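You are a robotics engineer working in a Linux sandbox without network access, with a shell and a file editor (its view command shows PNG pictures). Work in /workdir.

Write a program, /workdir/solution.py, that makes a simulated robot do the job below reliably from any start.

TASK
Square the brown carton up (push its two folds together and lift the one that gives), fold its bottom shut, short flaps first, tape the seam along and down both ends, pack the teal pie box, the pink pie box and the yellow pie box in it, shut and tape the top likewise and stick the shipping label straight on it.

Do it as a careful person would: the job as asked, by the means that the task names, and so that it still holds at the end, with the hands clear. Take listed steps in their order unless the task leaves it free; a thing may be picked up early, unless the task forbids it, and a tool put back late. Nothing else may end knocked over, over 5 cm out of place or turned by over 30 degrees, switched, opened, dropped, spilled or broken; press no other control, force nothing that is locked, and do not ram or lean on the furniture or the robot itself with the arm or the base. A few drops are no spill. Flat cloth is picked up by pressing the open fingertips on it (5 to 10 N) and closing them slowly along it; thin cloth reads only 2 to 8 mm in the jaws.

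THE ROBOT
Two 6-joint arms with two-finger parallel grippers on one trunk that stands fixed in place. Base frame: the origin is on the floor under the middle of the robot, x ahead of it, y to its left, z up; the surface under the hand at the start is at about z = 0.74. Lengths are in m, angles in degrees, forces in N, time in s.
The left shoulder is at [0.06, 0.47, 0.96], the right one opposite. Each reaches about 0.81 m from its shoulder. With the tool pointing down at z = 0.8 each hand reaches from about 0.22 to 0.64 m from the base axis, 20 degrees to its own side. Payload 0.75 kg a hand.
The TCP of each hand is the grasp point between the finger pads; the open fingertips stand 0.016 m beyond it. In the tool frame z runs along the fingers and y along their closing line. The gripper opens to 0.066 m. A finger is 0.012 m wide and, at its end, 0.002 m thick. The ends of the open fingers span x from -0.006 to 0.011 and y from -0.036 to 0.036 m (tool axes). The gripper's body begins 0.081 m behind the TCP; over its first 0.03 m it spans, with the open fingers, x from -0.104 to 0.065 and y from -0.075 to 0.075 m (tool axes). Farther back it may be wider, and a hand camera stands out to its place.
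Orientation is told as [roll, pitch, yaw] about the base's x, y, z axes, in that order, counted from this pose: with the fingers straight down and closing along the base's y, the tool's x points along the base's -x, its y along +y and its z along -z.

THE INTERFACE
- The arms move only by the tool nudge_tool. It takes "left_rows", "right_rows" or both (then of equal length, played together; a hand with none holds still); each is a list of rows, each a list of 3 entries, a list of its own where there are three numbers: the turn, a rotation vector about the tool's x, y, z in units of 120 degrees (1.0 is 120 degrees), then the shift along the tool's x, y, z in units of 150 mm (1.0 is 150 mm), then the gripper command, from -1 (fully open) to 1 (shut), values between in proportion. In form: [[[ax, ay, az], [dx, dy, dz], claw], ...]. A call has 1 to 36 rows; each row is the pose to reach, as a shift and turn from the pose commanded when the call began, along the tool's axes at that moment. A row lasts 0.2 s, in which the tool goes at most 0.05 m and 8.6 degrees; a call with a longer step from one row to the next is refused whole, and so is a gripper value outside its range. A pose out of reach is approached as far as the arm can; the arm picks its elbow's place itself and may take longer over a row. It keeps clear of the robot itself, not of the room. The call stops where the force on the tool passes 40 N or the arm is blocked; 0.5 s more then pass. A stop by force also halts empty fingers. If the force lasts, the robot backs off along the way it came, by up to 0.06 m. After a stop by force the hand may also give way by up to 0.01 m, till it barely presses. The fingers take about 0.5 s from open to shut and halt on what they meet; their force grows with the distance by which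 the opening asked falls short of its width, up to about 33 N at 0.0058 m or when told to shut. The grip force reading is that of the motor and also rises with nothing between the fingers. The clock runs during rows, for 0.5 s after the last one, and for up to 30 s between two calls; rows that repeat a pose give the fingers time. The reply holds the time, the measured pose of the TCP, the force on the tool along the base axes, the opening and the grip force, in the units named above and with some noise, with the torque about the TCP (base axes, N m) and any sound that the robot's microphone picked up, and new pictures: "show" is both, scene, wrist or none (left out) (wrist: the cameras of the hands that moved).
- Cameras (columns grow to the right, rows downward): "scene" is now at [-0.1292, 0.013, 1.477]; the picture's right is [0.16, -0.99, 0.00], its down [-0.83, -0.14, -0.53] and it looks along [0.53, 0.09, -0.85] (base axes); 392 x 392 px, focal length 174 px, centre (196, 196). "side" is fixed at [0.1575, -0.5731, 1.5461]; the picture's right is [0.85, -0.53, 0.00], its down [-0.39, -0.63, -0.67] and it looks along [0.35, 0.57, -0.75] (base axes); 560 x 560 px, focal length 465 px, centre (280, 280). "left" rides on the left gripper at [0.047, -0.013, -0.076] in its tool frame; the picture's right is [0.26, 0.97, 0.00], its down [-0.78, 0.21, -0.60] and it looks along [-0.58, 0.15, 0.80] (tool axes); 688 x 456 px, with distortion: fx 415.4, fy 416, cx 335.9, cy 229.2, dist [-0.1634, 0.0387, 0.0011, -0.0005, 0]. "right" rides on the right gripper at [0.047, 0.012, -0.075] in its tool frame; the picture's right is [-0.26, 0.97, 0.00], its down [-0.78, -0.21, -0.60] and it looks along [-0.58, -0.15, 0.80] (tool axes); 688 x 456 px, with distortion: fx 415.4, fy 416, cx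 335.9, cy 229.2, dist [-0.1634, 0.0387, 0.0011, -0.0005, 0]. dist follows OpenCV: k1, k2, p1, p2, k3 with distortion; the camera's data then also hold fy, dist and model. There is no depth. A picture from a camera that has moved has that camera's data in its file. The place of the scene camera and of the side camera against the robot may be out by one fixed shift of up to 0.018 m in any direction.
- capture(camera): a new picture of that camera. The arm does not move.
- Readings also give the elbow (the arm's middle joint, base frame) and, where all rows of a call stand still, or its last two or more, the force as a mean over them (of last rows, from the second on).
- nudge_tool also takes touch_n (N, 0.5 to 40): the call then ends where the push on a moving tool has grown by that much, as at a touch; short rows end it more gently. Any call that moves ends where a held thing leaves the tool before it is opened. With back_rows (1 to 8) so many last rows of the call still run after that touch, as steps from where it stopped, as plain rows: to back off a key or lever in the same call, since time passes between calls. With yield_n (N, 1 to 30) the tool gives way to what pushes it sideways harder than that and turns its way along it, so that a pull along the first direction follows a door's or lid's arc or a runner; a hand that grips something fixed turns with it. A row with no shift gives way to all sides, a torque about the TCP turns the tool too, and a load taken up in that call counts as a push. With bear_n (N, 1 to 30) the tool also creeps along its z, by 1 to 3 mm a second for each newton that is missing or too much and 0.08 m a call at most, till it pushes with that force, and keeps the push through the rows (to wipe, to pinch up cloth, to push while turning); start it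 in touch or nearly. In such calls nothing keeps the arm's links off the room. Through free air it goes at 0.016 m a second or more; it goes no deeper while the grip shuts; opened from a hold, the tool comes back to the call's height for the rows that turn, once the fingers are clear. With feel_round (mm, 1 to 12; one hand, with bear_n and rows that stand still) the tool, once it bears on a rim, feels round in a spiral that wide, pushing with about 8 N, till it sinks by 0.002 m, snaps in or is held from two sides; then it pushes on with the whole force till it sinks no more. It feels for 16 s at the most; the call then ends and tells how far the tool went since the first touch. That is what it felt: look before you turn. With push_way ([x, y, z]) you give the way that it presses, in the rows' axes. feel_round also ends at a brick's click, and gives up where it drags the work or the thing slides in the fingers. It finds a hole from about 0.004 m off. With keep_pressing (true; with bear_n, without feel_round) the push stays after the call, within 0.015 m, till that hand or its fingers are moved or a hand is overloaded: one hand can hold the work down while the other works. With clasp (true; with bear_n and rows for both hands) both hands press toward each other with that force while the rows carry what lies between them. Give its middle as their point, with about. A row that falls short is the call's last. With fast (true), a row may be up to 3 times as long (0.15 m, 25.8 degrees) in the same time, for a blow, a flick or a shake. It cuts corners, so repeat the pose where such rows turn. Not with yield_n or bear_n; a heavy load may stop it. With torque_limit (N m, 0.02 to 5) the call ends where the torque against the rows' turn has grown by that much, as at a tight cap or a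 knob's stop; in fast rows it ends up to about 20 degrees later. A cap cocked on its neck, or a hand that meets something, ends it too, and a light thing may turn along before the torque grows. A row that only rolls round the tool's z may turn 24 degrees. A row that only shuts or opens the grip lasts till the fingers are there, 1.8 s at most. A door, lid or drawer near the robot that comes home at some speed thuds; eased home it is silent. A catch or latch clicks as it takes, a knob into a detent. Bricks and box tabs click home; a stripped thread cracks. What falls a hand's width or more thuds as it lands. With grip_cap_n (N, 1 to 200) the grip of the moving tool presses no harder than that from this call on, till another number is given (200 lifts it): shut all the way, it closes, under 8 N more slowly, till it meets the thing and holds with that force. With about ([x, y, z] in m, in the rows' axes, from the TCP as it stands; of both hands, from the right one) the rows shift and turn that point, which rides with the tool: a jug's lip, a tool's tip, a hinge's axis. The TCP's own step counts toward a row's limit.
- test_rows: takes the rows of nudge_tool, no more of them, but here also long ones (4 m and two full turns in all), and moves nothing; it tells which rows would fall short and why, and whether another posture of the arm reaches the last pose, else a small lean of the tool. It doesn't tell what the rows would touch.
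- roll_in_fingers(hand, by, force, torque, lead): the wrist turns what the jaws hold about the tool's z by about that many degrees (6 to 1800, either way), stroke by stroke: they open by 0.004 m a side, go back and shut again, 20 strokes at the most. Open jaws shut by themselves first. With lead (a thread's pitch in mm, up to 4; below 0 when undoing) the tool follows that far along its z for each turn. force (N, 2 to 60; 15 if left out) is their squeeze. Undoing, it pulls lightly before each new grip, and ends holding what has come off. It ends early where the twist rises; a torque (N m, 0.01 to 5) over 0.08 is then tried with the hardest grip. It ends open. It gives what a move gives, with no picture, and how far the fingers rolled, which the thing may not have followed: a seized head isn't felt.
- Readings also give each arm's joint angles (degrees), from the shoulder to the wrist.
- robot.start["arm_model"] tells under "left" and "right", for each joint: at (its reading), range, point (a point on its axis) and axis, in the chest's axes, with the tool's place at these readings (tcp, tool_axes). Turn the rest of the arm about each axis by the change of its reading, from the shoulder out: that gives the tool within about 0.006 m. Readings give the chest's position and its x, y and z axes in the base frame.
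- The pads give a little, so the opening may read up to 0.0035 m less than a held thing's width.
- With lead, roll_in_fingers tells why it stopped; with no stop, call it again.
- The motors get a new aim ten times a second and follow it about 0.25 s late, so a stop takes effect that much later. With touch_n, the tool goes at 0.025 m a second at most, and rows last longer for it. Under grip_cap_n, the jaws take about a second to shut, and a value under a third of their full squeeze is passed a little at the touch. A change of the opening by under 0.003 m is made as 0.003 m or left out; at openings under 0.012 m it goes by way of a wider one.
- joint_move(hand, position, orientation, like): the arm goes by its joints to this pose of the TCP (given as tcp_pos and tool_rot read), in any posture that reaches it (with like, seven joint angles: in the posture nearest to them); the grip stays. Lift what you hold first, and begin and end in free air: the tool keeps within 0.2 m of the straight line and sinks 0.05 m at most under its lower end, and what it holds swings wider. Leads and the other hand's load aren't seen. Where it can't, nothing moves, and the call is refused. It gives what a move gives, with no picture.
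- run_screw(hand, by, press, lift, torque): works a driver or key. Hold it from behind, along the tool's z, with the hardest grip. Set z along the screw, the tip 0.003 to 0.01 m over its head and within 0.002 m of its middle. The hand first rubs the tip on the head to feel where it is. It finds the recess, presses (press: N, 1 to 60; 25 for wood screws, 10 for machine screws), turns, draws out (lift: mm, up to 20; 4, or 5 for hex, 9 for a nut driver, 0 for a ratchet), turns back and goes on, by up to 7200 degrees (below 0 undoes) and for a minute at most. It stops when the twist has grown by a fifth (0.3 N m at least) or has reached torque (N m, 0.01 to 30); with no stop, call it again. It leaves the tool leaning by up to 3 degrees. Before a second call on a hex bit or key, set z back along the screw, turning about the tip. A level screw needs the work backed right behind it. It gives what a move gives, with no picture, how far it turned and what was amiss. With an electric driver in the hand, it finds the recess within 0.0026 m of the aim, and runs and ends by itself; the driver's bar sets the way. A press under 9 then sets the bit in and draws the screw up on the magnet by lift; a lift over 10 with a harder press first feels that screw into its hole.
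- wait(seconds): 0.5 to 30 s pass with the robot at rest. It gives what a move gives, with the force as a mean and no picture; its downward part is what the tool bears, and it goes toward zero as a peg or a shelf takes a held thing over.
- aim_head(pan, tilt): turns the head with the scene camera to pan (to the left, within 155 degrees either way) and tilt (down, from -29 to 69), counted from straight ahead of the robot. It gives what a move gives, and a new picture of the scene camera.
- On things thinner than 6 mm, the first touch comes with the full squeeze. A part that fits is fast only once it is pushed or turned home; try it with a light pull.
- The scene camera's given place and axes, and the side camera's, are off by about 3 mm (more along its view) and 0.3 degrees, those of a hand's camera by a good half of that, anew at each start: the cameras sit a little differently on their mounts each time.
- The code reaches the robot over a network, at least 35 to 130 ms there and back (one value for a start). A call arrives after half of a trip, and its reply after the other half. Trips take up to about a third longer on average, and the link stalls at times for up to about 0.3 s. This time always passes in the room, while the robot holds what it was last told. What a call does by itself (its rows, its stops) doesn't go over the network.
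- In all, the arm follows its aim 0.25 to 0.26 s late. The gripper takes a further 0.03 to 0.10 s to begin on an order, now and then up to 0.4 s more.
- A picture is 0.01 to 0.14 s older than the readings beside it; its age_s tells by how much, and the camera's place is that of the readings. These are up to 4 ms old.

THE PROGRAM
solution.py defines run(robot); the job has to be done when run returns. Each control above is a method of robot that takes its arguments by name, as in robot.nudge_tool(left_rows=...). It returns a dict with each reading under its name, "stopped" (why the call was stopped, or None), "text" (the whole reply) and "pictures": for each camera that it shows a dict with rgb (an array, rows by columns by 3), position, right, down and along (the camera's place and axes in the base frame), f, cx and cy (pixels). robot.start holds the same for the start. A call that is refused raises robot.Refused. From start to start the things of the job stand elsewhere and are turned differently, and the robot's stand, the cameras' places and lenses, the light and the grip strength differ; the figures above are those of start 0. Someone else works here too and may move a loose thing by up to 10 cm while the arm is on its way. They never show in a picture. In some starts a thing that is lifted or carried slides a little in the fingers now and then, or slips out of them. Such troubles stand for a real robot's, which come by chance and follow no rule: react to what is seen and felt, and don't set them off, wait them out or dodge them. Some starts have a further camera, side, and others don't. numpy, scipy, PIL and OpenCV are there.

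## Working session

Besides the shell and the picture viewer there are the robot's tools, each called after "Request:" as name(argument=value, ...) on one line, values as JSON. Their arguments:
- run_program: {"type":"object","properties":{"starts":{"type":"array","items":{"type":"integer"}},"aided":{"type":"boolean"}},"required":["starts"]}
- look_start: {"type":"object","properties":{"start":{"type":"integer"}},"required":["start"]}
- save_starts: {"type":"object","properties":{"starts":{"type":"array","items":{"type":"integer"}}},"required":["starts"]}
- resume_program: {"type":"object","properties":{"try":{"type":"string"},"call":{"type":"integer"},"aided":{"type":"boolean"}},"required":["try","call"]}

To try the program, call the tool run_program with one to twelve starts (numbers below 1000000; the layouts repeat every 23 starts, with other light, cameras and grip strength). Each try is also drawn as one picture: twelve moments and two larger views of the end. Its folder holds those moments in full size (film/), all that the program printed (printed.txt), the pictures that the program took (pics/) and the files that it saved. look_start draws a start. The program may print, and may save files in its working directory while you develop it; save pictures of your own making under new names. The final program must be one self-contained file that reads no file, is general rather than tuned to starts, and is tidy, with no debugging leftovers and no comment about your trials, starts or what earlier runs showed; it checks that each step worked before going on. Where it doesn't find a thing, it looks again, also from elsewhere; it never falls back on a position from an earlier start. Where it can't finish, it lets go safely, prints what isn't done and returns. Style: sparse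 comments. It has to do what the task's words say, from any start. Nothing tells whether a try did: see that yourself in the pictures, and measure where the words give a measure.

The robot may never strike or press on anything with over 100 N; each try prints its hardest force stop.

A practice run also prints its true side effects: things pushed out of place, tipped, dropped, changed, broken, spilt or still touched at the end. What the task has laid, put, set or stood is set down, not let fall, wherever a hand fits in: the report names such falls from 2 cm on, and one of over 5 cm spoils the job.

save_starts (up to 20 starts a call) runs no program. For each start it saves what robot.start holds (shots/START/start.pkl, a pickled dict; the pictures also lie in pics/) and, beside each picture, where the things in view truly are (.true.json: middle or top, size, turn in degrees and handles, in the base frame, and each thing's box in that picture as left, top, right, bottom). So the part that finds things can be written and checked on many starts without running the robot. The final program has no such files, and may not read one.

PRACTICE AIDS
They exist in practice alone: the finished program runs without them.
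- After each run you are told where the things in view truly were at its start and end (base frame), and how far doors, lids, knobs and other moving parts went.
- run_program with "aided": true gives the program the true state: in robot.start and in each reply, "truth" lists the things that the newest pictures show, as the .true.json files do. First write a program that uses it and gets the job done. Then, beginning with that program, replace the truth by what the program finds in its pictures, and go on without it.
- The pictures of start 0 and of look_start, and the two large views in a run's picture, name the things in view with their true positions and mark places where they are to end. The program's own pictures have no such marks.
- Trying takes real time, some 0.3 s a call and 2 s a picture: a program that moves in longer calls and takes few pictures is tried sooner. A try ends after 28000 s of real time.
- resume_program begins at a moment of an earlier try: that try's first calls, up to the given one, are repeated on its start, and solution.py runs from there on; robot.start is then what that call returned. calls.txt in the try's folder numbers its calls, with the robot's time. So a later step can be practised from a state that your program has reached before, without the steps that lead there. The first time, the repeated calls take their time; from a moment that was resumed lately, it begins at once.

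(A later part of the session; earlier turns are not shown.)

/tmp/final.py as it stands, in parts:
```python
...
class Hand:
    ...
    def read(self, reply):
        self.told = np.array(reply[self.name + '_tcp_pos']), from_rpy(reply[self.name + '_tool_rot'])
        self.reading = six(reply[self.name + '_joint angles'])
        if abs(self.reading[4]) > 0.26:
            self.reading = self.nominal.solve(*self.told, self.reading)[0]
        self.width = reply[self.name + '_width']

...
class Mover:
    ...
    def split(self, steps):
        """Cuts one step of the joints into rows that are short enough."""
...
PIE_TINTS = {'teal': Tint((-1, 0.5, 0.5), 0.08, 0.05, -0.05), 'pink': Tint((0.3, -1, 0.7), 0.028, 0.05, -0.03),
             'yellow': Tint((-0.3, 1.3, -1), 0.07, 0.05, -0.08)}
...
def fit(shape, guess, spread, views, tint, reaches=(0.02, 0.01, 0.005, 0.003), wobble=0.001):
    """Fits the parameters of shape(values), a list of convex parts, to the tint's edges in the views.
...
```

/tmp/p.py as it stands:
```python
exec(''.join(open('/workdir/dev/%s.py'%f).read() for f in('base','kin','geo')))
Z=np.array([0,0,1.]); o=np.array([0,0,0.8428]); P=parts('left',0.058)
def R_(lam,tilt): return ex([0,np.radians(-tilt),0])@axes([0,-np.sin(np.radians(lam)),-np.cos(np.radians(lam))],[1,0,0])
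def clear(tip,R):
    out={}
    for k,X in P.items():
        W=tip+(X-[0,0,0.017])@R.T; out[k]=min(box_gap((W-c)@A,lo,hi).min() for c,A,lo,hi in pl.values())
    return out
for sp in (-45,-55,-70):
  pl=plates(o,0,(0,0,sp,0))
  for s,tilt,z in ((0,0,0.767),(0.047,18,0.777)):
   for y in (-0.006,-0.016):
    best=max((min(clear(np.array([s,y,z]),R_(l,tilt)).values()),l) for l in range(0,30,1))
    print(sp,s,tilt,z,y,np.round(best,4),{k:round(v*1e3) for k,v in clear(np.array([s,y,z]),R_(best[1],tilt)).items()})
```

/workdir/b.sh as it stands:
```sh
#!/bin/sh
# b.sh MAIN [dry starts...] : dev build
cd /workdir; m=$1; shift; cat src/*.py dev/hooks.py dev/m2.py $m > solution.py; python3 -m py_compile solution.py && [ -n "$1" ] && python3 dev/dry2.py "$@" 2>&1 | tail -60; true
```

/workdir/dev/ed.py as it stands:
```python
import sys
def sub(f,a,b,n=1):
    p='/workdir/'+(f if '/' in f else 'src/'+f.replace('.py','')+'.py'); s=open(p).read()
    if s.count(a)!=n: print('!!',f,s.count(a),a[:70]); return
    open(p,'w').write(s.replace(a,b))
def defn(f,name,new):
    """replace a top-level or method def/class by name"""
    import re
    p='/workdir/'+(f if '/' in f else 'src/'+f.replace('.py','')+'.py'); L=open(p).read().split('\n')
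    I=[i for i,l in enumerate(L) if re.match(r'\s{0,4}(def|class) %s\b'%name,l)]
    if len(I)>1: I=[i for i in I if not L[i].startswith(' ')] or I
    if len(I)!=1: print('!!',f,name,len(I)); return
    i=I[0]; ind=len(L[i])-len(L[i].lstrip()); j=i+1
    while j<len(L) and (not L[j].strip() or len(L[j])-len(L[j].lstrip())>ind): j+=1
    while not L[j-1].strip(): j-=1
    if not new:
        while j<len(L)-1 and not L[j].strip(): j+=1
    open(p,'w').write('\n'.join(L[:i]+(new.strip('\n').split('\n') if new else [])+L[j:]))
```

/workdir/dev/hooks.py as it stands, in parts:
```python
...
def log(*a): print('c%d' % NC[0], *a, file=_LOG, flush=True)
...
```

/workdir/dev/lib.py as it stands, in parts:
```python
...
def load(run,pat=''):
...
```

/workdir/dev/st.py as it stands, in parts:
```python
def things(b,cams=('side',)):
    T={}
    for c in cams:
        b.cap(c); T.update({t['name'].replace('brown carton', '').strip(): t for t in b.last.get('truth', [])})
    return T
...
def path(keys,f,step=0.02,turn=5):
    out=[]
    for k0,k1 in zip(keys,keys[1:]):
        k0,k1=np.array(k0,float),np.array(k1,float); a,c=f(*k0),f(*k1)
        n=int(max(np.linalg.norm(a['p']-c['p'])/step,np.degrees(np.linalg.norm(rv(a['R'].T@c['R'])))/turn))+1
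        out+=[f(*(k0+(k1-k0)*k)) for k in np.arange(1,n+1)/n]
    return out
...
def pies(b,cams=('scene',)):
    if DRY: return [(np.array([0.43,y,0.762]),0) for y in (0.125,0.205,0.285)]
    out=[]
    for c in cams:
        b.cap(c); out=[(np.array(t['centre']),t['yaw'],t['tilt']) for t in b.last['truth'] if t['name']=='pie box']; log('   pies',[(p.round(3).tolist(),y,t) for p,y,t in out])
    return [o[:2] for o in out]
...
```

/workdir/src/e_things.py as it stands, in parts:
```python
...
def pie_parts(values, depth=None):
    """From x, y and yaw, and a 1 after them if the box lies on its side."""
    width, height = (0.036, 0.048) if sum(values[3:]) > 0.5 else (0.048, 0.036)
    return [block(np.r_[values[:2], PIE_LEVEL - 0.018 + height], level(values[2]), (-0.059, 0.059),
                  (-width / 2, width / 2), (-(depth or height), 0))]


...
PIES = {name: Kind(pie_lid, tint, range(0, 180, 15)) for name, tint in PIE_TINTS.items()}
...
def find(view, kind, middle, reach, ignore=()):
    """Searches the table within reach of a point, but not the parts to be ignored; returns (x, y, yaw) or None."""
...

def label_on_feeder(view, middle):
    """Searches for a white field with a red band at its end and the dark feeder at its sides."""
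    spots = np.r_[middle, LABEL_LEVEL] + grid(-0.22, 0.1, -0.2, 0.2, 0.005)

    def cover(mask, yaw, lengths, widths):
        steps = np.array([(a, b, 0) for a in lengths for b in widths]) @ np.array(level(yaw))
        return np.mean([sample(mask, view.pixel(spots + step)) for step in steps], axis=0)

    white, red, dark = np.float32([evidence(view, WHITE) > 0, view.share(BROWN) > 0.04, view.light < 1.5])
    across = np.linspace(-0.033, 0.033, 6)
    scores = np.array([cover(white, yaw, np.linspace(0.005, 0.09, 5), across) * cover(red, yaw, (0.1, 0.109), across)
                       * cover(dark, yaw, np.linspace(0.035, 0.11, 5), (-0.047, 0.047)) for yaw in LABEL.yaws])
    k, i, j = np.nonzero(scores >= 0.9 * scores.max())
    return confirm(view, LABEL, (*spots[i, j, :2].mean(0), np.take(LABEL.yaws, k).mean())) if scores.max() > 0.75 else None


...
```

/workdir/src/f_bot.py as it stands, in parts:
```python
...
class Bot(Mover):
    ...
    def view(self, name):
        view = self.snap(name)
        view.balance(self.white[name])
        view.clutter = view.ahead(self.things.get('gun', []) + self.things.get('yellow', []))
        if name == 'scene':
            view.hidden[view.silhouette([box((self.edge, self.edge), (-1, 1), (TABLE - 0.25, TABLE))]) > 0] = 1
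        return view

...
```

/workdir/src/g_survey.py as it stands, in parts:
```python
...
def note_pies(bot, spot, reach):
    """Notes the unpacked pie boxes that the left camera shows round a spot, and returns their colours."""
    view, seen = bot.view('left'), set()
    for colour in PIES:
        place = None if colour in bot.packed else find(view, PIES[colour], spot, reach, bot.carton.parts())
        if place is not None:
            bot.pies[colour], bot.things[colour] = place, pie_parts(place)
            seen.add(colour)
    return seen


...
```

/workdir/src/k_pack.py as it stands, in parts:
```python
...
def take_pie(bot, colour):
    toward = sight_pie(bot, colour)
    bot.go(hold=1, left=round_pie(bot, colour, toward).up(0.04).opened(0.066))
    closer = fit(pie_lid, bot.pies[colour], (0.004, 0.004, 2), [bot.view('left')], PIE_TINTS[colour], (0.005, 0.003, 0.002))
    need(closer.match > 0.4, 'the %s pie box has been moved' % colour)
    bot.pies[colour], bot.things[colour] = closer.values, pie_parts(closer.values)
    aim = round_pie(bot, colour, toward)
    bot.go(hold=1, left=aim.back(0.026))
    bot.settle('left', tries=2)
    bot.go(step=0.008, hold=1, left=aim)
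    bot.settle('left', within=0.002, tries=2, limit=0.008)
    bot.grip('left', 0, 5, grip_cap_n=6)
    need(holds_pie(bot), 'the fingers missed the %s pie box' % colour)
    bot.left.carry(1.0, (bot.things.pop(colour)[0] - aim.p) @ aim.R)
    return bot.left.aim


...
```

```bash
cd /workdir && export OMP_NUM_THREADS=1 && cat > dev/side.py <<'EOF'
exec(open('/workdir/dev/lib.py').read())
import re
R=[]
def both(v,k,pl):
    return [fit(pie_lid,np.r_[pl[:3],s],(0.01,0.01,3,0.001),[v],PIE_TINTS[k],(0.012,0.006,0.003,0.002)) for s in (0,1)]
for d in sorted(glob.glob('/workdir/runs/09[0-8]*')+glob.glob('/workdir/runs/100*')):
    run=d.split('/')[-1]
    if not os.path.exists(d+'/log.txt') or not os.path.exists(d+'/v'): continue
    F={}
    for m in re.finditer(r'c(\d+) find (teal|pink|yellow) (-?\d+) (-?\d+) (-?[\d.]+) ',open(d+'/log.txt').read()): F.setdefault(int(m[1]),{})[m[2]]=np.array([int(m[3])/1e3,int(m[4])/1e3,float(m[5])])
    for c in list(F)[2:10]:
        v=load(run,'%04d_'%c)
        if not v: continue
        v=v[0]
        for k,pl in F[c].items():
            a,b=both(v,k,pl); R.append((round(b.match-a.match,2),round(a.match,2),round(b.match,2),run,c,k,np.round(b.values[:3],3)))
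R.sort(key=lambda r:-r[0]); print(len(R))
for r in R[:32]: print(*r)
print(np.percentile([r[0] for r in R],(5,50,90)))
EOF
timeout 550 python3 dev/side.py
```

```text
108
0.54 0.46 1.0 100_start3 447 pink [  0.406   0.151 134.78 ]
0.54 0.46 1.0 100_start3 468 pink [  0.406   0.151 134.761]
0.54 0.46 1.0 100_start3 489 pink [  0.406   0.151 134.737]
0.52 0.48 1.0 100_start3 449 pink [  0.407   0.151 134.742]
0.52 0.48 1.0 100_start3 470 pink [  0.407   0.151 134.789]
0.5 0.46 0.95 100_start1 437 teal [ 0.302  0.074 -0.63 ]
0.41 0.48 0.89 091_start2 481 teal [  0.416   0.099 148.106]
-0.04 0.91 0.87 091_start2 479 teal [  0.413   0.099 149.202]
-0.05 0.6 0.54 091_start6 429 yellow [ 0.539  0.22  86.032]
-0.09 0.63 0.54 091_start6 468 yellow [ 0.539  0.219 85.922]
-0.12 0.92 0.79 091_start2 503 teal [  0.414   0.1   151.558]
-0.12 0.73 0.61 091_start6 431 teal [ 0.378  0.159 84.887]
-0.12 0.66 0.54 100_start1 425 yellow [  0.441   0.277 164.27 ]
-0.16 0.75 0.59 091_start2 449 teal [  0.396   0.104 115.505]
-0.17 1.0 0.83 100_start15 455 yellow [ 0.3    0.214 92.912]
-0.18 0.44 0.26 100_start1 390 pink [  0.417   0.181 164.953]
-0.21 0.67 0.45 091_start2 424 teal [  0.388   0.096 116.173]
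-0.21 0.67 0.45 091_start6 470 pink [ 0.463  0.225 85.761]
-0.21 0.67 0.45 091_start6 470 yellow [ 0.54   0.219 85.923]
-0.23 0.73 0.5 100_start1 425 pink [  0.423   0.202 164.216]
-0.26 0.7 0.44 100_start1 435 pink [  0.395   0.215 164.365]
-0.27 0.72 0.45 091_start6 391 pink [ 0.449  0.227 86.515]
-0.27 0.75 0.48 100_start0 487 yellow [ 0.399  0.242 36.233]
-0.27 0.75 0.48 100_start1 435 yellow [  0.416   0.289 164.633]
-0.28 0.9 0.62 100_start15 494 yellow [ 0.312  0.143 93.436]
-0.28 0.36 0.08 100_start7 381 pink [  0.411   0.205 -13.764]
-0.29 1.0 0.71 091_start2 407 teal [  0.398   0.101 114.905]
-0.29 1.0 0.71 091_start2 447 teal [  0.398   0.101 115.006]
-0.29 0.79 0.5 100_start1 433 yellow [  0.418   0.277 164.239]
-0.3 0.74 0.45 091_start6 485 yellow [ 0.529  0.221 86.025]
-0.31 0.79 0.48 100_start20 499 yellow [ 0.401  0.203 27.571]
-0.33 0.76 0.43 100_start20 422 yellow [ 0.44   0.279 -0.097]
[-0.5565 -0.5    -0.12  ]
```

```bash
cd /workdir && export OMP_NUM_THREADS=1 && cat > /tmp/e2.py <<'EOF'
exec(open('/workdir/dev/ed.py').read())
sub('e_things.py','''def label_on_feeder(view, middle):''','''def pie_pose(view, colour, place):
    """The values of a pie box that has been found at a place, standing or on its side."""
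    standing, tipped = (fit(pie_lid, (*place, side), (0.01, 0.01, 3, 0.001), [view], PIE_TINTS[colour],
                            (0.012, 0.006, 0.003, 0.002)) for side in (0, 1))
    return tipped.values if tipped.match > standing.match + 0.15 else np.r_[place, 0]


def label_on_feeder(view, middle):''')
sub('g_survey.py','''            bot.pies[colour], bot.things[colour] = place, pie_parts(place)
''','''            bot.pies[colour] = pie_pose(view, colour, place)
            bot.things[colour] = pie_parts(bot.pies[colour])
''')
sub('k_pack.py','''    closer = fit(pie_lid, bot.pies[colour], (0.004, 0.004, 2), [bot.view('left')], PIE_TINTS[colour], (0.005, 0.003, 0.002))
''','''    closer = fit(pie_lid, bot.pies[colour], (0.004, 0.004, 2, 0.001), [bot.view('left')], PIE_TINTS[colour],
                 (0.005, 0.003, 0.002))
''')
EOF
python3 /tmp/e2.py; grep -n "bot.pies\|\.pies" src/*.py dev/hooks.py dev/*.py | sort -u | cut -c1-220; cat > /tmp/t.py <<'EOF'
exec(open('/workdir/dev/lib.py').read())
v=load('100_start3','0449_')[0]; p=pie_pose(v,'pink',find(v,PIES['pink'],(.411,.154),.16)); print(p)
v=load('100_start3','0451_')[0]; c=fit(pie_lid,p,(0.004,0.004,2,0.001),[v],PIE_TINTS['pink'],(0.005,0.003,0.002)); print(c)
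EOF
python3 /tmp/t.py
```

```text
src/f_bot.py:32:        self.pies, self.packed = {}, []
src/g_survey.py:111:            bot.pies[colour] = pie_pose(view, colour, place)
src/g_survey.py:112:            bot.things[colour] = pie_parts(bot.pies[colour])
src/k_pack.py:103:        elif norm(bot.pies[colour][:2] - place[:2]) < 0.02:
src/k_pack.py:110:    place = bot.pies[colour]
src/k_pack.py:128:    closer = fit(pie_lid, bot.pies[colour], (0.004, 0.004, 2, 0.001), [bot.view('left')], PIE_TINTS[colour],
src/k_pack.py:131:    bot.pies[colour], bot.things[colour] = closer.values, pie_parts(closer.values)
src/k_pack.py:18:    nearest_pie = min(place[1] for place in bot.pies.values())
src/k_pack.py:90:        place = bot.pies[colour]
[  0.4072   0.1505 134.7403   1.    ]
Fit(values=array([  0.4075,   0.1503, 134.9222,   1.    ]), doubt=array([0.0008, 0.001 , 0.2969, 0.001 ]), match=np.float64(1.0), count=32)
```

```bash
cd /workdir && export OMP_NUM_THREADS=1 && ./b.sh dev/p.py 3 2>&1 | tail -5
```

```text
The carton is packed, taped and labelled.
3 c647 T/calibrati:1170 relbow 29 | calibrati:1171 relbow 29 | T/look:1320 lelbow 29 | T/hold_flap:1771 lelbow 25 | hold_flap:1772 lelbow 31 | take_gun:1894 r:gun -11 | take_pie:2301 l:teal -16 l:pink -16 l:yellow -16 | take_gun:1894b r:gun -11 | take_labe:2421 l:feeder -6 | take_labe:2423 l:feeder -2 | T/press_lab:2436 relbow 32
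```

Request:
run_program(starts=[3,9], aided=true)

```text
start 3: the program ran to its end; ended at 1308 s after 781 calls; force stops 0; side effects: none; picture: runs/101_start3/film.png
truly, at the start (base frame, m): brown carton middle [0.476, -0.087, 0.742], turned -95.0 degrees; pie box middle [0.41, 0.128, 0.762], turned -12.0 degrees; brown carton inside top [0.432, -0.083, 0.818], turned -95.0 degrees; pie box middle [0.426, 0.206, 0.762], turned -12.0 degrees; pie box middle [0.443, 0.284, 0.762], turned -12.0 degrees; shipping label middle [0.652, 0.129, 0.815], turned -71.0 degrees; brown carton left bottom flap middle [0.394, -0.05, 0.748], turned to 0.0 degrees (shut 90.0, open 0.0); brown carton front bottom flap middle [0.388, -0.08, 0.742], turned to 0.0 degrees (shut 90.0, open 0.0); brown carton left wall middle [0.479, -0.057, 0.748], turned to 2.0 degrees (shut 90.0, open 0.0); brown carton back bottom flap middle [0.375, -0.229, 0.751], turned to 0.0 degrees (shut 90.0, open 0.0); brown carton right bottom flap middle [0.377, -0.259, 0.744], turned to -0.0 degrees (shut 90.0, open 0.0); brown carton back wall middle [0.464, -0.236, 0.751], turned to 178.0 degrees (shut 90.0, open 0.0); brown carton left top flap middle [0.563, -0.064, 0.748], turned to 0.0 degrees (shut 90.0, open 0.0); brown carton front top flap middle [0.565, -0.094, 0.742], turned to 0.0 degrees (shut 90.0, open 0.0); order tray middle [0.426, 0.206, 0.745], turned -102.0 degrees; brown carton right wall middle [0.461, -0.266, 0.744], turned to 2.0 degrees (shut 90.0, open 0.0)
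truly, at the end (base frame, m): brown carton middle [0.361, -0.18, 0.792], turned 149.0 degrees; pie box middle [0.463, -0.15, 0.765], turned -122.0 degrees; brown carton inside top [0.399, -0.114, 0.748], turned 149.0 degrees; pie box middle [0.393, -0.113, 0.761], turned -119.0 degrees; shipping label middle [0.411, -0.08, 0.845], turned -121.0 degrees; brown carton front top flap middle [0.38, -0.147, 0.843], turned to 90.2 degrees (shut 90.0, open 0.0); red tape gun middle [0.557, -0.502, 0.773], turned -11.0 degrees; tool tray middle [0.547, -0.498, 0.745], turned -101.0 degrees; brown carton left top flap middle [0.455, -0.149, 0.839], turned to 90.0 degrees (shut 90.0, open 0.0); brown carton left wall middle [0.489, -0.166, 0.792], turned to 87.4 degrees (shut 90.0, open 0.0); order tray middle [0.426, 0.206, 0.745], turned -102.0 degrees; brown carton back top flap middle [0.413, -0.077, 0.843], turned to 90.3 degrees (shut 90.0, open 0.0); brown carton right top flap middle [0.338, -0.076, 0.839], turned to 90.0 degrees (shut 90.0, open 0.0)
truly, parts that move: brown carton left bottom flap turns from 90 (shut) to 0 (open) degrees: 0 at the start, 0 to 123.2 on the way, 89.7 at the end; brown carton front bottom flap turns from 90 (shut) to 0 (open) degrees: 0 at the start, -2.6 to 90.3 on the way, 90 at the end; brown carton left wall turns from 90 (shut) to 0 (open) degrees: 2 at the start, 2 to 124.9 on the way, 87.4 at the end; brown carton back bottom flap turns from 90 (shut) to 0 (open) degrees: 0 at the start, -1.7 to 90.3 on the way, 90 at the end; brown carton right bottom flap turns from 90 (shut) to 0 (open) degrees: -0 at the start, -0 to 107.7 on the way, 89.7 at the end; brown carton back wall turns from 90 (shut) to 0 (open) degrees: 178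 at the start, 55.1 to 178 on the way, 92.6 at the end; brown carton left top flap turns from 90 (shut) to 0 (open) degrees: 0 at the start, 0 to 126.6 on the way, 90 at the end; brown carton front top flap turns from 90 (shut) to 0 (open) degrees: 0 at the start, -50.8 to 90.3 on the way, 90.2 at the end
Trouble: a move was stopped: stopped in row 6 (right hand): the held thing left the tool; the commanded pose is now the measured one.
Trouble: dropped.
The carton is packed, taped and labelled.

start 9: the program ran to its end; ended at 1285 s after 770 calls; force stops 0; side effects: none; picture: runs/101_start9/film.png
truly, at the start (base frame, m): brown carton middle [0.429, -0.1, 0.742], turned -103.0 degrees; pie box middle [0.448, 0.114, 0.762], turned -2.0 degrees; brown carton inside top [0.386, -0.09, 0.818], turned -103.0 degrees; pie box middle [0.451, 0.194, 0.762], turned -2.0 degrees; pie box middle [0.453, 0.274, 0.762], turned -2.0 degrees; shipping label middle [0.67, 0.162, 0.815], turned -119.0 degrees; brown carton front bottom flap middle [0.343, -0.08, 0.742], turned to 0.0 degrees (shut 90.0, open 0.0); brown carton left bottom flap middle [0.353, -0.052, 0.748], turned to 0.0 degrees (shut 90.0, open 0.0); order tray middle [0.451, 0.194, 0.745], turned -92.0 degrees; brown carton back bottom flap middle [0.309, -0.226, 0.751], turned to 0.0 degrees (shut 90.0, open 0.0); brown carton left wall middle [0.436, -0.071, 0.748], turned to 2.0 degrees (shut 90.0, open 0.0); brown carton back wall middle [0.395, -0.246, 0.751], turned to 178.0 degrees (shut 90.0, open 0.0); brown carton left top flap middle [0.519, -0.09, 0.748], turned to 0.0 degrees (shut 90.0, open 0.0); brown carton front top flap middle [0.516, -0.12, 0.742], turned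 to 0.0 degrees (shut 90.0, open 0.0); brown carton back top flap middle [0.482, -0.266, 0.751], turned to 0.0 degrees (shut 90.0, open 0.0); label feeder middle [0.692, 0.149, 0.777], turned -119.0 degrees
truly, at the end (base frame, m): brown carton middle [0.363, -0.181, 0.792], turned 152.0 degrees; pie box middle [0.458, -0.153, 0.765], turned -118.0 degrees; brown carton inside top [0.398, -0.113, 0.748], turned 152.0 degrees; pie box middle [0.329, -0.079, 0.765], turned -114.0 degrees; pie box middle [0.394, -0.115, 0.762], turned -115.0 degrees; shipping label middle [0.413, -0.075, 0.845], turned -118.0 degrees; red tape gun middle [0.534, -0.493, 0.773], turned -15.0 degrees; tool tray middle [0.525, -0.486, 0.745], turned -104.0 degrees; brown carton front top flap middle [0.38, -0.147, 0.843], turned to 90.2 degrees (shut 90.0, open 0.0); brown carton left top flap middle [0.456, -0.145, 0.839], turned to 90.0 degrees (shut 90.0, open 0.0); brown carton left wall middle [0.49, -0.161, 0.792], turned to 87.4 degrees (shut 90.0, open 0.0); order tray middle [0.451, 0.194, 0.745], turned -92.0 degrees; brown carton right top flap middle [0.335, -0.078, 0.839], turned to 90.0 degrees (shut 90.0, open 0.0); brown carton back top flap middle [0.411, -0.076, 0.843], turned to 90.3 degrees (shut 90.0, open 0.0)
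truly, parts that move: brown carton front bottom flap turns from 90 (shut) to 0 (open) degrees: 0 at the start, -1.2 to 90.3 on the way, 90 at the end; brown carton left bottom flap turns from 90 (shut) to 0 (open) degrees: 0 at the start, 0 to 125.1 on the way, 89.7 at the end; brown carton back bottom flap turns from 90 (shut) to 0 (open) degrees: 0 at the start, -1.6 to 90.3 on the way, 90 at the end; brown carton left wall turns from 90 (shut) to 0 (open) degrees: 2 at the start, 2 to 125 on the way, 87.4 at the end; brown carton back wall turns from 90 (shut) to 0 (open) degrees: 178 at the start, 55 to 178 on the way, 92.6 at the end; brown carton left top flap turns from 90 (shut) to 0 (open) degrees: 0 at the start, 0 to 124.1 on the way, 90 at the end; brown carton front top flap turns from 90 (shut) to 0 (open) degrees: 0 at the start, -50.6 to 90.3 on the way, 90.2 at the end; brown carton back top flap turns from 90 (shut) to 0 (open) degrees: 0 at the start, -2.9 to 90.3 on the way, 90.3 at the end
Trouble: the teal pie box has been moved.
Trouble: dropped.
The carton is packed, taped and labelled.
```

```bash
cd /workdir && grep -n -B4 -A4 "TROUBLE" runs/101_start3/log.txt | cut -c1-230 | head -50; echo; grep -n -B4 -A7 "has been moved" runs/101_start9/log.txt | cut -c1-200
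```

```text
32-c255 look shut_tape s0.76 | exp 395 -121 149 88 90 90 90 90 | got 394 -118 148 88 90 90 89 89 | true 396 -120 149 88 90 90 90 90 1.00
33-c257 find gun 683 -567 -9 m0.73 | err None
34-c259   FIT r [ 0.6815 -0.5652 -8.4742] sd [0.001  0.0011 0.1463] m0.88 n 52 0.0s
35-c263 STOP stopped in row 6 (right hand): the held thing left the tool; the commanded pose is now the measured one
36:c263 GUN TROUBLE a move was stopped: stopped in row 6 (right hand): the held thing left the tool; the commanded pose 
37:c263 TROUBLE shut_tape a move was stopped: stopped in row 6 (right hand): the held thing left the tool; the commanded pose is now the [2155, 2077]
38-c275 look shut_tape s0.71,0.84 | exp 394 -118 148 88 90 90 89 89 | got 399 -117 148 88 52 52 89 89 | true 398 -117 149 88 53 53 89 89 1.00
39-c277 find gun 677 -587 -10 m0.65 | err -2 -3 -0.41
40-c277 RECOVERED
41-c294 look shut_tape s0.92 | exp 399 -117 148 88 90 52 89 89 | got 397 -117 149 88 88 52 89 89 | true 398 -118 149 88 90 52 90 90 1.00
--
99-c467   FIT l [  0.4363   0.2752 162.5122   1.    ] sd [0.001  0.0011 0.2282 0.001 ] m0.18 n 7 0.0s
100-c469   FIT l [  0.4238   0.2029 168.2411   0.    ] sd [0.0008 0.0009 0.2616 0.001 ] m1.00 n 33 0.0s
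101-c477   TEXT ['heard: thud']
102-c478 DROP [0.3723 0.1104 0.9873]
103:c479 TROUBLE open_for_packing dropped [2377, 2339, 1125, 2713]
104-c488 look open_for_packing s0.87 | exp 346 -39 -0.45 92 -48 0 2 2 | got 346 -39 -0.46 92 -48 0 0 2 | true 347 -41 -0.09 92 -46 -0.10 1 -0 1.00
105-c488 PIES ['[399 -38 765] y-91 t0', '[378 132 766] y-54 t4', '[438 281 762] y-12 t0']
106-c493 look pack_pies s0.88 | exp 346 -39 -0.46 92 -48 0 0 2 | got 346 -39 -0.43 92 -48 0 2 2 | true 347 -41 -0.09 92 -46 -0.10 1 -0 1.00
107-c493 inside ['teal'] [[53, 0, 23]]

70-c388   FIT l [ 0.4482  0.1825 -1.9682  0.    ] sd [0.0005 0.001  0.2827 0.001 ] m0.51 n 20 0.0s
71-c388   FIT l [ 0.4476  0.1734 -1.9992  1.    ] sd [0.0009 0.001  0.2612 0.001 ] m0.38 n 15 0.0s
72-c388 find yellow None m0.38 | err None
73-c390   FIT l [ 0.4475  0.1126 -2.0236  0.    ] sd [0.004 0.004 2.    0.001] m0.00 n 0 0.0s
74:c390 TROUBLE open_for_packing the teal pie box has been moved [2377, 2334, 2696, 2294]
75-c400 look open_for_packing s0.87 | exp 350 -47 -0.44 92 -48 0 0 0 | got 350 -48 -0.44 92 -48 0 0 0 | true 350 -49 -0.53 93 -46 -0.10 0 0 1.00
76-c405 look pack_pies s0.86 | exp 350 -48 -0.44 92 -48 0 0 0 | got 350 -47 -0.43 92 -48 0 0 0 | true 350 -49 -0.53 93 -46 -0.10 0 0 1.00
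77-c405 inside [] []
78-c407 find teal 414 135 -2 m0.89 | err 1 -1 0.14
79-c407   FIT l [ 0.4142  0.1352 -2.1435  0.    ] sd [0.0009 0.001  0.2153 0.001 ] m0.89 n 40 0.0s
80-c407   FIT l [ 0.413   0.1435 -1.9358  1.    ] sd [0.001  0.001  0.2539 0.001 ] m0.48 n 21 0.0s
81-c407 find pink 446 192 -2 m0.81 | err -3 -0 0.40
```

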